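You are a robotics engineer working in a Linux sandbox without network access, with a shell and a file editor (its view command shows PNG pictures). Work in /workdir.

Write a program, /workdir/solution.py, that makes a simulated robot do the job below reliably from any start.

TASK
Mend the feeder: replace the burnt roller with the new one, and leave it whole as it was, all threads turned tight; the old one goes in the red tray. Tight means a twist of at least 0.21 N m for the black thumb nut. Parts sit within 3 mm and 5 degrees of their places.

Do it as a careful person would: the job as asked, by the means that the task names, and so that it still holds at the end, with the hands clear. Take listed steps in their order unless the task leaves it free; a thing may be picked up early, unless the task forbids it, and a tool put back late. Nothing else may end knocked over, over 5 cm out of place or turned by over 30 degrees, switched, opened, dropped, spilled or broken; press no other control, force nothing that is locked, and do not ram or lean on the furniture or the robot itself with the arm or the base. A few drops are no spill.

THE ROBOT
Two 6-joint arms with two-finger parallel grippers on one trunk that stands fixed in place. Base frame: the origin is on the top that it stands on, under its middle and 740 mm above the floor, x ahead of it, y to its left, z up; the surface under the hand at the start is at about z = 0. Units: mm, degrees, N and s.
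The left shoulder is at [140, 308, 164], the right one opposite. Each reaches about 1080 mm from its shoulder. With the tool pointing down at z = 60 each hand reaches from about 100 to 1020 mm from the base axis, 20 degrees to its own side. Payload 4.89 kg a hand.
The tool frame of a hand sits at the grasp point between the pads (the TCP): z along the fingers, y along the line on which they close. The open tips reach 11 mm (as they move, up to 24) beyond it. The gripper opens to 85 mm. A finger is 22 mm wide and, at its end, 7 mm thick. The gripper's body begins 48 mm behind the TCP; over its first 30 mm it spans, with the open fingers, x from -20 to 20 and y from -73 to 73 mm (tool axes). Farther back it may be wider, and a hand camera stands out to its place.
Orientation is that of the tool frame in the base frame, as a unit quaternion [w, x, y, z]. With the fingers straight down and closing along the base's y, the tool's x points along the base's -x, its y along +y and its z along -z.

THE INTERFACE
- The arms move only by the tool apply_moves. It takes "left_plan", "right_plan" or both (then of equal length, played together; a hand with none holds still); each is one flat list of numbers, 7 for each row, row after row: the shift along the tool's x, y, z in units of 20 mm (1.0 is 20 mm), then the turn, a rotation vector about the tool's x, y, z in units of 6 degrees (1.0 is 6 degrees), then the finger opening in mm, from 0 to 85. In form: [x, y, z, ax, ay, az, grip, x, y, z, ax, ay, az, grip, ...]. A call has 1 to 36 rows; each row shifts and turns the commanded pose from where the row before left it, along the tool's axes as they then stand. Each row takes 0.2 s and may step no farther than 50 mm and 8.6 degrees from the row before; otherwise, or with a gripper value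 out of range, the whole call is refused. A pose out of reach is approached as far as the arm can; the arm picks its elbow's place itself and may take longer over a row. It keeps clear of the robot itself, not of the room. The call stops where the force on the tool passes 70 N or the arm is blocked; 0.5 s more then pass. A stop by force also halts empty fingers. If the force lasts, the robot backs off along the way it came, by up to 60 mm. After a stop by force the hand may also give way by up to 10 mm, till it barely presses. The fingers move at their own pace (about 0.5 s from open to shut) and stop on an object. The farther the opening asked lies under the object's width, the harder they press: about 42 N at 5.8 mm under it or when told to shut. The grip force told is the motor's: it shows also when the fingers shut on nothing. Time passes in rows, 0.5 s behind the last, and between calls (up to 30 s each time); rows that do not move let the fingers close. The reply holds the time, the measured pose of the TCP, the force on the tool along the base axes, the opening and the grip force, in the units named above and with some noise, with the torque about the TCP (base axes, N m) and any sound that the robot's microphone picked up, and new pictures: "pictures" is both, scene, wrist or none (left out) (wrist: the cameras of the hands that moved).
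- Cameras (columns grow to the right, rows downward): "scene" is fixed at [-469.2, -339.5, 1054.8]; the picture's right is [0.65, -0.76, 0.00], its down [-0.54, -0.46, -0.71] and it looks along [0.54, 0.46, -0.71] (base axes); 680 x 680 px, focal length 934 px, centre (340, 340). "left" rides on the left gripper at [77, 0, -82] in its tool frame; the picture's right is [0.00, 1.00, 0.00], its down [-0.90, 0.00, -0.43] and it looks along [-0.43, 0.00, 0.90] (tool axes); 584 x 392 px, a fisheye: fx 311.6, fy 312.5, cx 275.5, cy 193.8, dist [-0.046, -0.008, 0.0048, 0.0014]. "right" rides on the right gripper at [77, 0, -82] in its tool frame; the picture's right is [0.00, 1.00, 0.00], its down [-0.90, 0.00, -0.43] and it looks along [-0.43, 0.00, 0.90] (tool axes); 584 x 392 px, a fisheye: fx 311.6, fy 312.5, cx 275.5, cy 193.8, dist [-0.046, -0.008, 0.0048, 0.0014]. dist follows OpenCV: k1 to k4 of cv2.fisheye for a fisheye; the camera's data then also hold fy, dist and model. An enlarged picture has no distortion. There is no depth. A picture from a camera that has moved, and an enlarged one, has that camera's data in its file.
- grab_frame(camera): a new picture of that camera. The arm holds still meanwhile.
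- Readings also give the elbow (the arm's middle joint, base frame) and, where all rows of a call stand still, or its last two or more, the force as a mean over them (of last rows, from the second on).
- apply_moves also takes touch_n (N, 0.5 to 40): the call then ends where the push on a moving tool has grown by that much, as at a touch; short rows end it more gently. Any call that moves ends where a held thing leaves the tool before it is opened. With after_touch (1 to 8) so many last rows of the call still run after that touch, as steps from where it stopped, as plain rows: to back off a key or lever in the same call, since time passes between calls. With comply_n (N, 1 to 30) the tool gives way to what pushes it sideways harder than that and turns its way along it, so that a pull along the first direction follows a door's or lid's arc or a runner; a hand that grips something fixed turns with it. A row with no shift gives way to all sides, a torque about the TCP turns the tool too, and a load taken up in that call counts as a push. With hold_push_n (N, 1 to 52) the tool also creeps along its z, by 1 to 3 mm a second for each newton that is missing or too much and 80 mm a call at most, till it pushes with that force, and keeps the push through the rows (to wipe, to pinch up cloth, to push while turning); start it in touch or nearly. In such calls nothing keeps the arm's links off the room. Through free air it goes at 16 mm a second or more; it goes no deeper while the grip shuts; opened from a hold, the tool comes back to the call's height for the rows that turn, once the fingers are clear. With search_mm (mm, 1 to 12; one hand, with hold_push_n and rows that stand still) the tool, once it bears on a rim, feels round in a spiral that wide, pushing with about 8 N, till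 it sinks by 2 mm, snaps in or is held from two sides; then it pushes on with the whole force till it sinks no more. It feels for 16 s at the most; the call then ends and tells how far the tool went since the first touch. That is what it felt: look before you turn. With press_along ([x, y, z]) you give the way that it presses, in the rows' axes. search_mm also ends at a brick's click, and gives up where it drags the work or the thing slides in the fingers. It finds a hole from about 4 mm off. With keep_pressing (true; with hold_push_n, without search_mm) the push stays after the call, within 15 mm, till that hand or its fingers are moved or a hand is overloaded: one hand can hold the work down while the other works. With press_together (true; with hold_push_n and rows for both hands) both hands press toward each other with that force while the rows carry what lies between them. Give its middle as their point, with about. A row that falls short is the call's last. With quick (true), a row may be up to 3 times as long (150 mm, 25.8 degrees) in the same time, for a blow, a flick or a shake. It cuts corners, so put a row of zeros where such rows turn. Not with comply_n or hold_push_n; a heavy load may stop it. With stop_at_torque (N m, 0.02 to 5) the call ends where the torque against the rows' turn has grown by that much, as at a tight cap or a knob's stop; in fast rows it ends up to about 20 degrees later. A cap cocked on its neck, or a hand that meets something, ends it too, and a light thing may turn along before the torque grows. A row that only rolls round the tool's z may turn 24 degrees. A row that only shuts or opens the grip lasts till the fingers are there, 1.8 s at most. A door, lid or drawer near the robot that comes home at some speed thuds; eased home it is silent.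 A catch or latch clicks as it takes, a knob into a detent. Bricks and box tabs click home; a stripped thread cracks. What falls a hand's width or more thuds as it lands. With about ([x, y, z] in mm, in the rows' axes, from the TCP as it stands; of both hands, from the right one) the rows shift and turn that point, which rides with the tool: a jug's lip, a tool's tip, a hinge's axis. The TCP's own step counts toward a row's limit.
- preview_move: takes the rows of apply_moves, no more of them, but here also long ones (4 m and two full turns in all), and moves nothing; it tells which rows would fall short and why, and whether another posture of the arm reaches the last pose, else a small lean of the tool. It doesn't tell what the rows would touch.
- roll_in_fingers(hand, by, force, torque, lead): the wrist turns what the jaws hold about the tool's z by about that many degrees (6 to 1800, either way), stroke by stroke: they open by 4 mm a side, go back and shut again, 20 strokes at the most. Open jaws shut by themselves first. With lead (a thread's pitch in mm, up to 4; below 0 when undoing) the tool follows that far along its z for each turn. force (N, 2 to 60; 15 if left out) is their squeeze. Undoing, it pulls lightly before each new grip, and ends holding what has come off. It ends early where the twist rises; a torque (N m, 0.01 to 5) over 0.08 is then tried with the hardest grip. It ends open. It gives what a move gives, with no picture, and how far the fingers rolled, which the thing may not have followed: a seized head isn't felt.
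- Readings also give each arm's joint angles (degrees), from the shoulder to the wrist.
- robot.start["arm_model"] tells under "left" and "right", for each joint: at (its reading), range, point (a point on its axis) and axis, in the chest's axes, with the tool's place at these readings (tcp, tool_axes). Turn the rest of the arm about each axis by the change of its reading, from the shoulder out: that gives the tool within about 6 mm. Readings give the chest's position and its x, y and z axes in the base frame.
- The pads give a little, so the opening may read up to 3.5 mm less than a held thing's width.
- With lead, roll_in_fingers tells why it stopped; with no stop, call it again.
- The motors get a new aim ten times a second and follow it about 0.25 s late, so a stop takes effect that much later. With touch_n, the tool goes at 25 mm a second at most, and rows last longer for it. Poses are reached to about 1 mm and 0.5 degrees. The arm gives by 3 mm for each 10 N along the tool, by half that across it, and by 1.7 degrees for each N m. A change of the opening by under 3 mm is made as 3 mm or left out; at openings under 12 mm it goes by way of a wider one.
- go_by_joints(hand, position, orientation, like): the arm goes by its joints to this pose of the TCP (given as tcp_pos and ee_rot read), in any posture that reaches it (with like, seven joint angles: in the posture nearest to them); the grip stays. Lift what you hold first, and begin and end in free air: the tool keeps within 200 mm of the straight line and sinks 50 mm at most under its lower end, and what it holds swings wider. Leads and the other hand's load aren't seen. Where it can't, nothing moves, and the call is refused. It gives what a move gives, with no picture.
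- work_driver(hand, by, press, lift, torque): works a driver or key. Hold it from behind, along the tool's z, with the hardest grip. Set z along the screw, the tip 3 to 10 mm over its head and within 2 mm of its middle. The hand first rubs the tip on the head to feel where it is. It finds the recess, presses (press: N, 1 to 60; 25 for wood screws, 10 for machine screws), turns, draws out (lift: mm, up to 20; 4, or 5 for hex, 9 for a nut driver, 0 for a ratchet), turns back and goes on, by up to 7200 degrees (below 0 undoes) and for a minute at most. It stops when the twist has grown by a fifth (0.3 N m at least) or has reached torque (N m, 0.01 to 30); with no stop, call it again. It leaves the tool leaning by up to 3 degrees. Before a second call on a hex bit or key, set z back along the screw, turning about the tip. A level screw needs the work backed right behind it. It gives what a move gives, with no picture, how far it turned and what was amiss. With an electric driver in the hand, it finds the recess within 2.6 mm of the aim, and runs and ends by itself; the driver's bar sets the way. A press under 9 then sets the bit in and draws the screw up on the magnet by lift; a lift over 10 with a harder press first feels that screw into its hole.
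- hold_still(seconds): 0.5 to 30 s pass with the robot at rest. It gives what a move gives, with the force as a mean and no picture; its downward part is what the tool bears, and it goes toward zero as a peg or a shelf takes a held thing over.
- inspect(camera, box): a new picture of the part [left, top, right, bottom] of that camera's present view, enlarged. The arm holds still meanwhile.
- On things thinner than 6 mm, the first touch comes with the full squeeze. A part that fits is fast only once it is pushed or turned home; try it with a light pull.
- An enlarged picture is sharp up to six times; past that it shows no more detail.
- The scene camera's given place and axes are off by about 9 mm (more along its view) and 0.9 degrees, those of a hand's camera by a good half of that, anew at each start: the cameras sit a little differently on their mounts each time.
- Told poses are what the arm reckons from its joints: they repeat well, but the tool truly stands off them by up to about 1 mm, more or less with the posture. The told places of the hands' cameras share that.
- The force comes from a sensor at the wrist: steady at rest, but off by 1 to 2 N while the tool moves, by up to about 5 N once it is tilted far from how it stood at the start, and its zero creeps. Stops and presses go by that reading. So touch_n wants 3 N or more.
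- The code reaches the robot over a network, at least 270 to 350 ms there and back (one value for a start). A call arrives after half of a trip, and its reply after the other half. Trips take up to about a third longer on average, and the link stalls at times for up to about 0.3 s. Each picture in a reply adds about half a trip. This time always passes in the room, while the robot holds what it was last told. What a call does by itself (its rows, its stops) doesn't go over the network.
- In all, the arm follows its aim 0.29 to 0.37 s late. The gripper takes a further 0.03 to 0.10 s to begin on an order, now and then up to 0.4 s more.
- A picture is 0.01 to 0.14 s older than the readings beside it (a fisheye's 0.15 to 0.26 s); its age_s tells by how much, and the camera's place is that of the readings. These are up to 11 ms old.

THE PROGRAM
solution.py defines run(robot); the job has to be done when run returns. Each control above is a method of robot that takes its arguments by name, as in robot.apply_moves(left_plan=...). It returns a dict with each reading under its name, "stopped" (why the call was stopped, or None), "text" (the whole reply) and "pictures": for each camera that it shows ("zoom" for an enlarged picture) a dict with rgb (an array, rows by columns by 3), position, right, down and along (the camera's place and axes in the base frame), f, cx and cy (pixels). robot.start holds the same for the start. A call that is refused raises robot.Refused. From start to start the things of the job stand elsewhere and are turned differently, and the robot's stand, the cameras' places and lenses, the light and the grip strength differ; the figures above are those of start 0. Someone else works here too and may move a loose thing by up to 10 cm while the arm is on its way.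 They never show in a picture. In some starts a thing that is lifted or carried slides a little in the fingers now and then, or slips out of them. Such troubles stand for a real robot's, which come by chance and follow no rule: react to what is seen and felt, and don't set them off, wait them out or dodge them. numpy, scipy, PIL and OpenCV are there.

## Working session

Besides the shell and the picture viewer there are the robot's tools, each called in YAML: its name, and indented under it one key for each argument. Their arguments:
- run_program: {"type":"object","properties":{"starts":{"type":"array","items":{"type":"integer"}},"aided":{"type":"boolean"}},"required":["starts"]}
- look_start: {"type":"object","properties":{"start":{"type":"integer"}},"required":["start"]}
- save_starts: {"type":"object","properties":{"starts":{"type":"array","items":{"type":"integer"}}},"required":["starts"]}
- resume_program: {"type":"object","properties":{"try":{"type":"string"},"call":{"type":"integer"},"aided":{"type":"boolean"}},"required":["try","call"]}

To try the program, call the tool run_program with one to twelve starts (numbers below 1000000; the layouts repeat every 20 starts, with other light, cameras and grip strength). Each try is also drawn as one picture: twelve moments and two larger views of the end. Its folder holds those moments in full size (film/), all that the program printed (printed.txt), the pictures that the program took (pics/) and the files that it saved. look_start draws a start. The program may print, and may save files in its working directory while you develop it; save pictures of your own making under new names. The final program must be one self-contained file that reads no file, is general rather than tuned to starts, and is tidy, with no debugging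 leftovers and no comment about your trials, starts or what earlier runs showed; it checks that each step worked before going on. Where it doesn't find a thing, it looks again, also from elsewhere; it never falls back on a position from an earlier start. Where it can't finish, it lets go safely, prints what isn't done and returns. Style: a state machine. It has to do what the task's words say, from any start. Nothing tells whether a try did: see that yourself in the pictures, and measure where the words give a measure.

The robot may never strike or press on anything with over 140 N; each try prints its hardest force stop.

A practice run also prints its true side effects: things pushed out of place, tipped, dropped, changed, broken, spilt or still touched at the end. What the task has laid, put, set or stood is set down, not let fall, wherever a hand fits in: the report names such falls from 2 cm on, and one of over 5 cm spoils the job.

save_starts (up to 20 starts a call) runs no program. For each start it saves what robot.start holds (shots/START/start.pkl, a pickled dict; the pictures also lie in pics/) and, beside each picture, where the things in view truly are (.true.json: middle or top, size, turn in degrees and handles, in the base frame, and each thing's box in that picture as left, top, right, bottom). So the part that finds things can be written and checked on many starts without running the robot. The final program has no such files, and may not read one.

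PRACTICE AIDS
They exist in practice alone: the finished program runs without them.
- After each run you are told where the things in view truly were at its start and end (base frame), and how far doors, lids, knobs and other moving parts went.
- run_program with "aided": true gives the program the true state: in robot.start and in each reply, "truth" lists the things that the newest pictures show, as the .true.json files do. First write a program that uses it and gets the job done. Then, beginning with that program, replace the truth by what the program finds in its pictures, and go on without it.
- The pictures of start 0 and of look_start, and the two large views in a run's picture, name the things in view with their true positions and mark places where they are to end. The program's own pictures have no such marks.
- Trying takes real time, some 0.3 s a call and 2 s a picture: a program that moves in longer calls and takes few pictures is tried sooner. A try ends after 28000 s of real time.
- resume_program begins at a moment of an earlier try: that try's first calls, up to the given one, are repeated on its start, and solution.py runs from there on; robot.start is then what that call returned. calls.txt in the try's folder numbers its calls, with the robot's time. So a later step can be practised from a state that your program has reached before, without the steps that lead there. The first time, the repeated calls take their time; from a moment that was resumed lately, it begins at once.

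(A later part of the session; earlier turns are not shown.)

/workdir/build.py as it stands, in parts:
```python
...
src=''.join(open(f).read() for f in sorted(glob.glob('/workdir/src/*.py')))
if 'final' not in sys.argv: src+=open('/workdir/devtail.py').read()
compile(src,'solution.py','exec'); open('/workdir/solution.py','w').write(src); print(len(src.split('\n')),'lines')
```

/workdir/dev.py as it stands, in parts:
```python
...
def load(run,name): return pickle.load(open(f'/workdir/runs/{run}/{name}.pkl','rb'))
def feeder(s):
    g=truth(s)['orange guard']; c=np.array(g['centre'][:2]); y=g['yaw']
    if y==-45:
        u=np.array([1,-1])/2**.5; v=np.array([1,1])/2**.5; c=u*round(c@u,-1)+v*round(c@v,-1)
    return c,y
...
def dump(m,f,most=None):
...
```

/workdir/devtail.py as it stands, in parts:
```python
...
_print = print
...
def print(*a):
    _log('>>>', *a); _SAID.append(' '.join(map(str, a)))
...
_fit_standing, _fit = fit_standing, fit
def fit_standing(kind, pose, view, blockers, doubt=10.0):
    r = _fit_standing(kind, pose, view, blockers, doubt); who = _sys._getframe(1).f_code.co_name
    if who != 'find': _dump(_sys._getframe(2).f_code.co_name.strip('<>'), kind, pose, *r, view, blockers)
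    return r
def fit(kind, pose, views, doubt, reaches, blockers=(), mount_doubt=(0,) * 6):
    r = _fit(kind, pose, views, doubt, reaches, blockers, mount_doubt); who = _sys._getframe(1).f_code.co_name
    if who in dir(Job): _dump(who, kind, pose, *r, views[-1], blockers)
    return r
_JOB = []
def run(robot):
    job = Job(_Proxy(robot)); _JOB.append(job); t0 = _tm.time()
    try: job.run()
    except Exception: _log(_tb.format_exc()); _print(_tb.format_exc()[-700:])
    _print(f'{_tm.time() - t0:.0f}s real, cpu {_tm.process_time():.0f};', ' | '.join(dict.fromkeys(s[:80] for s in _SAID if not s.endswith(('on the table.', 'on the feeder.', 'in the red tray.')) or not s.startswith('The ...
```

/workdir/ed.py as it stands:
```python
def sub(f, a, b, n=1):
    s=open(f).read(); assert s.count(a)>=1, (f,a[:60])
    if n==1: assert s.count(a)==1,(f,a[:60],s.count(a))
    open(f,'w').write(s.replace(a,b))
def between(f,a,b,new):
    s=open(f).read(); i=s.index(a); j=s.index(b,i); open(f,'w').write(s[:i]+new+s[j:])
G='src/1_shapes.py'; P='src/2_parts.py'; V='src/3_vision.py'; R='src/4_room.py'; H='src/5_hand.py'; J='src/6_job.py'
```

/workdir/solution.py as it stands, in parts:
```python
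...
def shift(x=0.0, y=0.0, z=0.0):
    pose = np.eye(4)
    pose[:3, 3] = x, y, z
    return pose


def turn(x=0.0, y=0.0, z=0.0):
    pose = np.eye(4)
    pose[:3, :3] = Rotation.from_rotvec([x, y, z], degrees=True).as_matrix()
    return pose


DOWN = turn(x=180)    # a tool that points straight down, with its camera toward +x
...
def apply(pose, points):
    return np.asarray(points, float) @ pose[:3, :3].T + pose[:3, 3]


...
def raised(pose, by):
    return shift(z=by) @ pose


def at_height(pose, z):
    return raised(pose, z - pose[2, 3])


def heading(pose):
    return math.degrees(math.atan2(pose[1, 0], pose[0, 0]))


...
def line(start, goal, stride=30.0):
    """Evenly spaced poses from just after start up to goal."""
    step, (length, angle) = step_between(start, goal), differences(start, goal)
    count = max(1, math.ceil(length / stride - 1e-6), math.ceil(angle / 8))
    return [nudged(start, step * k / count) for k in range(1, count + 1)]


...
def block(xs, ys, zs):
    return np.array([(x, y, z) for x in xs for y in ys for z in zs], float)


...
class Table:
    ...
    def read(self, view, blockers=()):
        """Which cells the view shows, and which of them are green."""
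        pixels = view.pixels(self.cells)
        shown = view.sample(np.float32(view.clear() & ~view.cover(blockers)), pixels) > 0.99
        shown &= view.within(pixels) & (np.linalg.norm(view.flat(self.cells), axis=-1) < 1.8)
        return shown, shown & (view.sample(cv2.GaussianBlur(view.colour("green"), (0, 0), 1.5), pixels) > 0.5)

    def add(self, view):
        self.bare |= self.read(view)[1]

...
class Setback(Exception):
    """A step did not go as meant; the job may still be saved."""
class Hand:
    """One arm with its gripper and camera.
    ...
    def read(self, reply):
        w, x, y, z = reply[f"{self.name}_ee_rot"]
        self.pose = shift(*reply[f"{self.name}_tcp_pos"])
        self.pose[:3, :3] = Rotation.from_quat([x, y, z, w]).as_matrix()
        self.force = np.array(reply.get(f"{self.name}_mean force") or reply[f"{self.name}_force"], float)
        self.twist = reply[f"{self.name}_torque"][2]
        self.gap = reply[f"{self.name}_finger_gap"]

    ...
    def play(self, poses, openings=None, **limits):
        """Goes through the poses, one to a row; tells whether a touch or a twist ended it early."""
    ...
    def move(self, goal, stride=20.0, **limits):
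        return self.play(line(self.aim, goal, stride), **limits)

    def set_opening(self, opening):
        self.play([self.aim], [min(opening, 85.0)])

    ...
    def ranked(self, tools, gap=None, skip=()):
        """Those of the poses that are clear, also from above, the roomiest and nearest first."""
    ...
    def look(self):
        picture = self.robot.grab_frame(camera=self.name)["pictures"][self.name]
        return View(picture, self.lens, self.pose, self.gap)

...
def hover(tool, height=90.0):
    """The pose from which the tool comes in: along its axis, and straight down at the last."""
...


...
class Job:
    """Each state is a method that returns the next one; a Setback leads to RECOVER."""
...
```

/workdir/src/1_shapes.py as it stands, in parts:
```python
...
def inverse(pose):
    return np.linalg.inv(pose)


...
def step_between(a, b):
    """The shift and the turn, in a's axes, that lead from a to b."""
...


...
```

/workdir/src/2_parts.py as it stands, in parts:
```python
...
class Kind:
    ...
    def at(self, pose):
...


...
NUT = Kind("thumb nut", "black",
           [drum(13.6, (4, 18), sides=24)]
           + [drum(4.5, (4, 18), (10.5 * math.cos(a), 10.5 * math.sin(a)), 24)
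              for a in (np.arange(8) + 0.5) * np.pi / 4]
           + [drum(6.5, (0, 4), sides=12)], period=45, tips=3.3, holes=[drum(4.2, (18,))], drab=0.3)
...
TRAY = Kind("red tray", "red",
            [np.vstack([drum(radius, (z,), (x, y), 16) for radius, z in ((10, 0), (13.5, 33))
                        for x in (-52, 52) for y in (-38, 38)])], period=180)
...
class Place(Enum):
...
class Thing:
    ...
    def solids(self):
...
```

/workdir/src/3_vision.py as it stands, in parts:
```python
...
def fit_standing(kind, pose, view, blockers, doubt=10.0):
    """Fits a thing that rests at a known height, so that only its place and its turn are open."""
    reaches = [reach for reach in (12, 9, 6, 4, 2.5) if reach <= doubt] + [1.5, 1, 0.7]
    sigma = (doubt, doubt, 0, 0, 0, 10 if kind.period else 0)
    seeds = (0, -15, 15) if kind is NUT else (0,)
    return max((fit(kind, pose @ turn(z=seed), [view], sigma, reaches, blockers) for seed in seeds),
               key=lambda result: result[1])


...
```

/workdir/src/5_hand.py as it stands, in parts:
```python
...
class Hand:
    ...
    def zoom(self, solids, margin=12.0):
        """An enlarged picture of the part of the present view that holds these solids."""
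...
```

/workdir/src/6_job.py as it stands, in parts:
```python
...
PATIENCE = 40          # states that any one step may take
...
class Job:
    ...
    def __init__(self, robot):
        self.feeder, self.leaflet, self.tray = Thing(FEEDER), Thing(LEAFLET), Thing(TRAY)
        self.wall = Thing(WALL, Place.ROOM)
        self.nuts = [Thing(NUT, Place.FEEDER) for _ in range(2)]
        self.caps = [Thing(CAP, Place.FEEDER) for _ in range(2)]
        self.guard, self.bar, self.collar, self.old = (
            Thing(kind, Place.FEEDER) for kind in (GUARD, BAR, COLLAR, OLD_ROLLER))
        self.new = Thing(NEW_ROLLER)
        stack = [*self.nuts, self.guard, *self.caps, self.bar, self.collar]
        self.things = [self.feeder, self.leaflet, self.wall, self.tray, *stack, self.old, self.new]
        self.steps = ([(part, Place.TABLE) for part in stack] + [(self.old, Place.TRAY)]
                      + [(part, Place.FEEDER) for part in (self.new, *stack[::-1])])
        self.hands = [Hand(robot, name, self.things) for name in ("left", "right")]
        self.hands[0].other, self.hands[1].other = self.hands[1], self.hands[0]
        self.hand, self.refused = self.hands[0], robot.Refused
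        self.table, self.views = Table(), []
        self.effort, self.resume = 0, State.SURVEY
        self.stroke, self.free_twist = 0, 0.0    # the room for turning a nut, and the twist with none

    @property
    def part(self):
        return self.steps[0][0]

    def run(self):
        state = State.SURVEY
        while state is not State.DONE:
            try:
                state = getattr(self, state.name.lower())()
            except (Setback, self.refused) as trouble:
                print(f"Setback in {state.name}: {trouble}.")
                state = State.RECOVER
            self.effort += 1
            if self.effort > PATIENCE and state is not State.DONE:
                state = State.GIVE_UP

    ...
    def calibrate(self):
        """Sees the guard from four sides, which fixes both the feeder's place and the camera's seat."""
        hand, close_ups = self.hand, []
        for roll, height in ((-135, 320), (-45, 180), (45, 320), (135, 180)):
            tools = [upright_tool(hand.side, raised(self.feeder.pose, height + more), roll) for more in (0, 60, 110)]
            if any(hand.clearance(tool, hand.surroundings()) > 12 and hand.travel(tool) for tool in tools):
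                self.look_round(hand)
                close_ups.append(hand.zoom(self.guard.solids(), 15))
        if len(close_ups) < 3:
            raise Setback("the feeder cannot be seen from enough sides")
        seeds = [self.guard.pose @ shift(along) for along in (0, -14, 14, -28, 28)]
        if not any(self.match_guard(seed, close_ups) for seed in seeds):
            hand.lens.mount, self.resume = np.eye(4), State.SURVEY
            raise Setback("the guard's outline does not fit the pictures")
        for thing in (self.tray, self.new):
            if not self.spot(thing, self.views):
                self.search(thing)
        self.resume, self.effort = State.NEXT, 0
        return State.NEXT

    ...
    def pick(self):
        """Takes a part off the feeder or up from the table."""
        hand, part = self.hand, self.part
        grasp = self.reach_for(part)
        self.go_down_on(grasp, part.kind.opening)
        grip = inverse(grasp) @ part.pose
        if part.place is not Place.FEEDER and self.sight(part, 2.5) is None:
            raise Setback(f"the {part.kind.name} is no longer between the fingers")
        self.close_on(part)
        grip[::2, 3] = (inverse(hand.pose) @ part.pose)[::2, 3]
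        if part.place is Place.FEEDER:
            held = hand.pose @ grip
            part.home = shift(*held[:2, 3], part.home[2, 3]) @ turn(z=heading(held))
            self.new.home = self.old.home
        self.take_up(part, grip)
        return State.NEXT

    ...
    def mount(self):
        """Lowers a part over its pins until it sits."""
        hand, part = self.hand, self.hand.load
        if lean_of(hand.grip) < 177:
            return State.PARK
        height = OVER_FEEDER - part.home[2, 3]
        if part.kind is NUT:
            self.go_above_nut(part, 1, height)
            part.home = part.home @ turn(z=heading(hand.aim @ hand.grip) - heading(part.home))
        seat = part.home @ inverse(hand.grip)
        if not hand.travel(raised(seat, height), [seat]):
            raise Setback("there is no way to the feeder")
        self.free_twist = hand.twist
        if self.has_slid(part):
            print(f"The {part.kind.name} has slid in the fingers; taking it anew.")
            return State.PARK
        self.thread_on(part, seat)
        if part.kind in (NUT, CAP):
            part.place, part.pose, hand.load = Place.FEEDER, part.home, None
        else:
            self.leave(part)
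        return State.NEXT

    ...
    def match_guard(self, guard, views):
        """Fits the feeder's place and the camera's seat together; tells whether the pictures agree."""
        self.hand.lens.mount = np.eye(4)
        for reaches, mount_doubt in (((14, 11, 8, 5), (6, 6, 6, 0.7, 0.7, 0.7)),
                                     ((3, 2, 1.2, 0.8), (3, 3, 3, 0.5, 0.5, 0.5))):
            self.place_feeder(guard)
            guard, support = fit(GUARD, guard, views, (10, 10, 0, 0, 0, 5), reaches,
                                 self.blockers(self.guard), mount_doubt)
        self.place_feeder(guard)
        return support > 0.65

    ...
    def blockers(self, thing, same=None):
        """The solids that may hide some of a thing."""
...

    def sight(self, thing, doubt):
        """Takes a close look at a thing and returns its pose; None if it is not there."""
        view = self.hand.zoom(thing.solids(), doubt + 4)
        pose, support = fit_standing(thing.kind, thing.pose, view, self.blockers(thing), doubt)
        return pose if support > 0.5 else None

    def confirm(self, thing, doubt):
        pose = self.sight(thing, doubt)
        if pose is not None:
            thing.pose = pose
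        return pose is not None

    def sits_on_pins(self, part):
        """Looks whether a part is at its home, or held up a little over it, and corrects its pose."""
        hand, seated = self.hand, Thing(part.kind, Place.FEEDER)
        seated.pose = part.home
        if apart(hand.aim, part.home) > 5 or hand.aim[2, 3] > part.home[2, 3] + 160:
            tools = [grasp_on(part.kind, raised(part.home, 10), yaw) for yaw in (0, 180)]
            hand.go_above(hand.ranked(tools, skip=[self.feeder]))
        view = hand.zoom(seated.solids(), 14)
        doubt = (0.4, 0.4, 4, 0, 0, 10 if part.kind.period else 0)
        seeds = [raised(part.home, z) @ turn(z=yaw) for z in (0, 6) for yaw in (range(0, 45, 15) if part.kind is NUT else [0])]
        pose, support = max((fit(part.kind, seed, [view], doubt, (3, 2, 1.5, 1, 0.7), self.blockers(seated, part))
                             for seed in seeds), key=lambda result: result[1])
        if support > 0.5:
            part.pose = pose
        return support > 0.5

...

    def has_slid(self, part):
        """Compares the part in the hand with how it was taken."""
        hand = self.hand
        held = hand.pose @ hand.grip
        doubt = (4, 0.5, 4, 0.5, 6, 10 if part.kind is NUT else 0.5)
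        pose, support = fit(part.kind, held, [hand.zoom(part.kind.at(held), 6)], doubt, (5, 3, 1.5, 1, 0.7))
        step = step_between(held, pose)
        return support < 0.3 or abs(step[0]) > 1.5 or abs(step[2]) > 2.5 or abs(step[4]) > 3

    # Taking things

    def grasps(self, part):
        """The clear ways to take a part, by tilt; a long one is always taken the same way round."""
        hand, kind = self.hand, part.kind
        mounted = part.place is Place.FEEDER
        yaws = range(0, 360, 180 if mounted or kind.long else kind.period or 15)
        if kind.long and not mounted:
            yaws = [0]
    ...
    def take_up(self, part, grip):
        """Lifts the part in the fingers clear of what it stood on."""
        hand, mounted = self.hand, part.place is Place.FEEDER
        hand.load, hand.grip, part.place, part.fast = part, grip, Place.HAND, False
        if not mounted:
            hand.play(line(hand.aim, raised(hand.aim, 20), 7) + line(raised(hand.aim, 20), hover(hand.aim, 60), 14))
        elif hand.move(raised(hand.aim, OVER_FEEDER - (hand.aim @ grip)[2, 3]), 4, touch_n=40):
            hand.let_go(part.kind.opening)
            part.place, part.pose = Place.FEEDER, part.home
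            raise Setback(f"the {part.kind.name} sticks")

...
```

```bash
cd /workdir && python3 - <<'E'
from ed import *
sub(J,"for along in (0, -14, 14, -28, 28)]","for along in (0, -10, 10, -20, 20, -30, 30)]")
sub(J,"return support > 0.65","return support > 0.5")
between(J,"    def has_slid(self, part):","    # Taking things",'''    def grip_as_seen(self):
        """The pose of the load in the tool's frame, by the camera; None if its outline does not fit."""
        hand, kind = self.hand, self.hand.load.kind
        held = hand.pose @ hand.grip
        doubt = (4, 0.5, 4, 0.5, 6, 10 if kind is NUT else 0.5)
        pose, support = fit(kind, held, [hand.zoom(kind.at(held), 6)], doubt, (5, 3, 1.5, 1, 0.7))
        return inverse(hand.pose) @ pose if support > 0.3 else None

    def has_slid(self):
        """Compares the load with how it looked when it was taken."""
        before, now = self.first_grip, self.grip_as_seen()
        if before is None or now is None:
            return before is not None
        step = step_between(before, now)
        return np.hypot(step[0], step[2]) > 1.5 or abs(step[4]) > 2.5

''')
sub(J,"if self.has_slid(part):","if not self.hurried and self.has_slid():")
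sub(J,"""        hand.load, hand.grip, part.place, part.fast = part, grip, Place.HAND, False
""","""        hand.load, hand.grip, part.place, part.fast = part, grip, Place.HAND, False
        self.first_grip = self.grip_as_seen() if self.steps[0][1] is Place.FEEDER else None
""")
sub(J,"""        self.stroke, self.free_twist = 0, 0.0 ""","""        self.first_grip = None                   # how the load sat in the fingers when it was taken
        self.stroke, self.free_twist = 0, 0.0 """)
sub(J,"""    def run(self):
        state""",'''    @property
    def hurried(self):
        """After many setbacks with one part, the checks by eye give way to those by feel."""
        return self.effort > PATIENCE / 2

    def run(self):
        state''')
sub(J,"if part.place is not Place.FEEDER and self.sight(part, 2.5) is None:","if part.place is not Place.FEEDER and not self.hurried and not self.is_still_there(part):")
between(J,"    def sight(self, thing, doubt):","    def sits_on_pins",'''    def confirm(self, thing, doubt):
        """Takes a close look at a thing and corrects its pose; False if it is not there."""
        view = self.hand.zoom(thing.solids(), doubt + 4)
        pose, support = fit_standing(thing.kind, thing.pose, view, self.blockers(thing), doubt)
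        if support > 0.5:
            thing.pose = pose
        return support > 0.5

    def is_still_there(self, part):
        view = self.hand.zoom(part.solids(), 6)
        return fit(part.kind, part.pose, [view], (1.5, 1.5, 0, 0, 0, 1), (2.5, 2.5), self.blockers(part))[1] > 0.6

''')
sub(V,"""    reaches = [reach for reach in (12, 9, 6, 4, 2.5) if reach <= doubt] + [1.5, 1, 0.7]
""","""    reaches = [reach for reach in (12, 9, 6, 4, 2.5) if reach <= doubt] + ([2.5] if kind is TRAY else [1.5, 1, 0.7])
""")
sub('devtail.py',"""    r = _fit(kind, pose, views, doubt, reaches, blockers, mount_doubt); who = _sys._getframe(1).f_code.co_name
""","""    r = _fit(kind, pose, views, doubt, reaches, blockers, mount_doubt); who = _sys._getframe(1).f_code.co_name
    if who == '<genexpr>' and _sys._getframe(2).f_code.co_name == 'sits_on_pins': who = 'sits_on_pins'
""")
E
cat build.py; python3 - <<'E'
import json
t=json.load(open('/workdir/shots/0/pics/000_scene.true.json'))
print(json.dumps(t)[:2500])
E
```

```text
import glob,sys
src=''.join(open(f).read() for f in sorted(glob.glob('/workdir/src/*.py')))
if 'final' not in sys.argv: src+=open('/workdir/devtail.py').read()
compile(src,'solution.py','exec'); open('/workdir/solution.py','w').write(src); print(len(src.split('\n')),'lines')
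{"time_s": 0.0, "things": [{"name": "metal drive roller", "centre": [270.0, 272.0, 42.0], "size": [43.0, 43.0, 48.0], "yaw": -90.0, "tilt": 0, "foot_top_z": [18.0, 66.0], "box": [329, 360, 354, 395]}, {"name": "new roller", "centre": [149.0, 281.0, 24.0], "size": [43.0, 43.0, 48.0], "yaw": -16.0, "tilt": 0, "foot_top_z": [0.0, 48.0], "box": [269, 404, 300, 448]}, {"name": "bridge bar", "centre": [270.0, 250.0, 83.0], "size": [216.0, 34.0, 10.0], "yaw": -90.0, "tilt": 0, "foot_top_z": [78.0, 88.0], "box": [319, 349, 422, 408]}, {"name": "orange guard", "centre": [270.0, 250.0, 100.0], "size": [216.0, 44.0, 24.0], "yaw": -90.0, "tilt": 0, "foot_top_z": [88.0, 112.0], "box": [314, 323, 425, 405]}, {"name": "black thumb nut", "centre": [270.0, 342.0, 100.0], "size": [29.0, 29.0, 18.0], "yaw": -90.0, "tilt": 0, "foot_top_z": [91.0, 109.0], "box": [314, 315, 319, 332]}, {"name": "black thumb nut", "centre": [270.0, 158.0, 100.0], "size": [29.0, 29.0, 18.0], "yaw": -90.0, "tilt": 0, "foot_top_z": [91.0, 109.0], "box": [396, 373, 418, 395]}, {"name": "burnt roller", "centre": [270.0, 228.0, 42.0], "size": [43.0, 43.0, 48.0], "yaw": -90.0, "tilt": 0, "foot_top_z": [18.0, 66.0], "box": [352, 375, 382, 410]}, {"name": "scrap", "top": [157.0, 23.0, 4.0], "size": [124.0, 94.0], "yaw": -60.0}, {"name": "leaflet", "centre": [567.0, 368.0, 133.0], "size": [420.0, 193.0, 265.0], "yaw": -107.0, "tilt": 0, "foot_top_z": [0.0, 265.0], "box": [304, 74, 540, 365]}, {"name": "red tray", "centre": [157.0, 23.0, 18.0], "size": [130.0, 100.0, 35.0], "yaw": -60.0, "tilt": 0, "foot_top_z": [0.0, 35.0], "box": [378, 480, 484, 568]}]}
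```

```bash
cd /workdir && cat > exp_drop.py <<'E'


# ---- experiment: drop parts beside their pins and record how they land
_DONE = set(); _RNG = np.random.default_rng(int(abs(hash(_tm.time()))) % 2**32)
def _pack(view):
    d = {k: v for k, v in view.__dict__.items() if k not in ('cache', 'lens', 'raw')}
    return dict(view=d, png=cv2.imencode('.png', view.raw)[1], lens=dict(view.lens.__dict__))
def _truth(hand):
    tr = getattr(hand.robot, 'truth', None) or []
    return tr['things'] if isinstance(tr, dict) else tr
_travel = Hand.travel
def _drop_travel(self, goal, beyond=()):
    job, part = _JOB[0], self.load
    if not part or id(part) in _DONE: return _travel(self, goal, beyond)
    _DONE.add(id(part))
    if part.kind.long and _RNG.random() < 0.55: return _travel(self, goal, beyond)
    if part is job.new:
        away = self.aim; _travel(self, goal, beyond); goal = away
    d = _RNG.uniform(4, 60); way = (goal - self.aim)[:2, 3]; way = way / np.linalg.norm(way)
    poses = line(self.aim, shift(*way * d) @ self.aim @ turn(z=_RNG.uniform(-0.25, 0.25) * d), 20)
    self.load = None
    self.play(poses + poses[-1:] * 2, [0] * len(poses) + [part.kind.opening] * 2)
    fell = self.pose @ self.grip
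    self.set_opening(85); self.move(at_height(self.aim, 200))
    part.pose = None
    wide, close, seen = [], [], {}
    key = part.kind.name.split()[-1] if 'roller' not in part.kind.name else part.kind.name
    def note():
        for t in _truth(self):
            if key in t['name'] and 'centre' in t: seen[tuple(t['centre'])] = t
    for yaws in ((0, 30, -30), (180, 150, 210), (90, 270)):
        tools = [shift(*fell[:2, 3], 230) @ turn(z=heading(job.feeder.pose) + 90 + yaw) @ DOWN @ turn(y=15) for yaw in yaws]
        if any(_travel(self, hover(tool)) for tool in self.ranked(tools)[:2]):
            wide.append(_pack(self.look())); note()
    others = [o.pose[:2, 3] for o in job.things if o.kind is part.kind and o.pose is not None]
    mine = [t for t in seen.values() if all(np.hypot(*(np.array(t['centre'][:2]) - o)) > 6 for o in others)]
    t = mine[0] if mine else None
    if t:
        c = np.array(t['centre']); loc = apply(inverse(job.feeder.pose), c)
        _print('DROP', part.kind.name, 'from', np.round(apply(inverse(job.feeder.pose), fell[:3, 3])).tolist(), 'to', np.round(loc).tolist(), 'tilt', t['tilt'])
        for yaws in ((0, 30, -30), (180, 150, 210)):
            tools = [shift(*c[:2], max(c[2] + 25, 75)) @ turn(z=heading(job.feeder.pose) + 90 + yaw) @ DOWN for yaw in yaws]
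            if any(_travel(self, hover(tool)) for tool in self.ranked([raised(x, 0) for x in tools], skip=[job.feeder])[:2]):
                close.append(_pack(self.zoom([c + part.kind.length / 2 * block((-1, 1), (-1, 1), (-0.5, 0.5))], 14)))
        part.pose = shift(*c[:2]) @ turn(z=t['yaw'])
    else:
        _print('DROP', part.kind.name, 'from', np.round(apply(inverse(job.feeder.pose), fell[:3, 3])).tolist(), 'not seen'); part.pose = shift(2000, 0)
    _pk.dump(dict(kind=part.kind.name, index=job.things.index(part), fell=fell, truth=t, wide=wide, close=close,
                  things=[(o.kind.name, o.place.name, o.pose, o.home) for o in job.things]), open(f'drop{len(_DONE)}.pkl', 'wb'))
    part.place = job.steps[0][1]
    if part is job.new: raise SystemError('experiment over')
    raise Setback('dropped')
Hand.travel = _drop_travel
_give_up = Job.give_up
PATIENCE = 12
E
python3 - <<'E'
s=open('/workdir/build.py').read()
if 'exp_' not in s:
    s=s.replace("compile(src","for a in sys.argv[1:]:\n    if a.startswith('exp_'): src+=open('/workdir/'+a).read()\ncompile(src")
    open('/workdir/build.py','w').write(s)
E
sed -i "s/except Exception: _log(_tb.format_exc()); _print(_tb.format_exc()\[-700:\])/except Exception as e: _log(_tb.format_exc()); _print(_tb.format_exc()[-700:] if not isinstance(e, SystemError) else e)/" devtail.py
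python3 build.py final; cp solution.py keep_final_v1.py; python3 build.py exp_drop.py; timeout 500 python3 mock.py 0 2>&1 | tail -5
```

```text
1565 lines
1684 lines
0 599s cpu 17s wall 285 arm 253 rest [ 388 -331] nut[-50,110] nut[89,-110] guard[249,90] cap[-190,109] cap[190,9] bar[-269,49] collar[-109,130] roller[227,-113] roller[109,-197]tilt20 []
```

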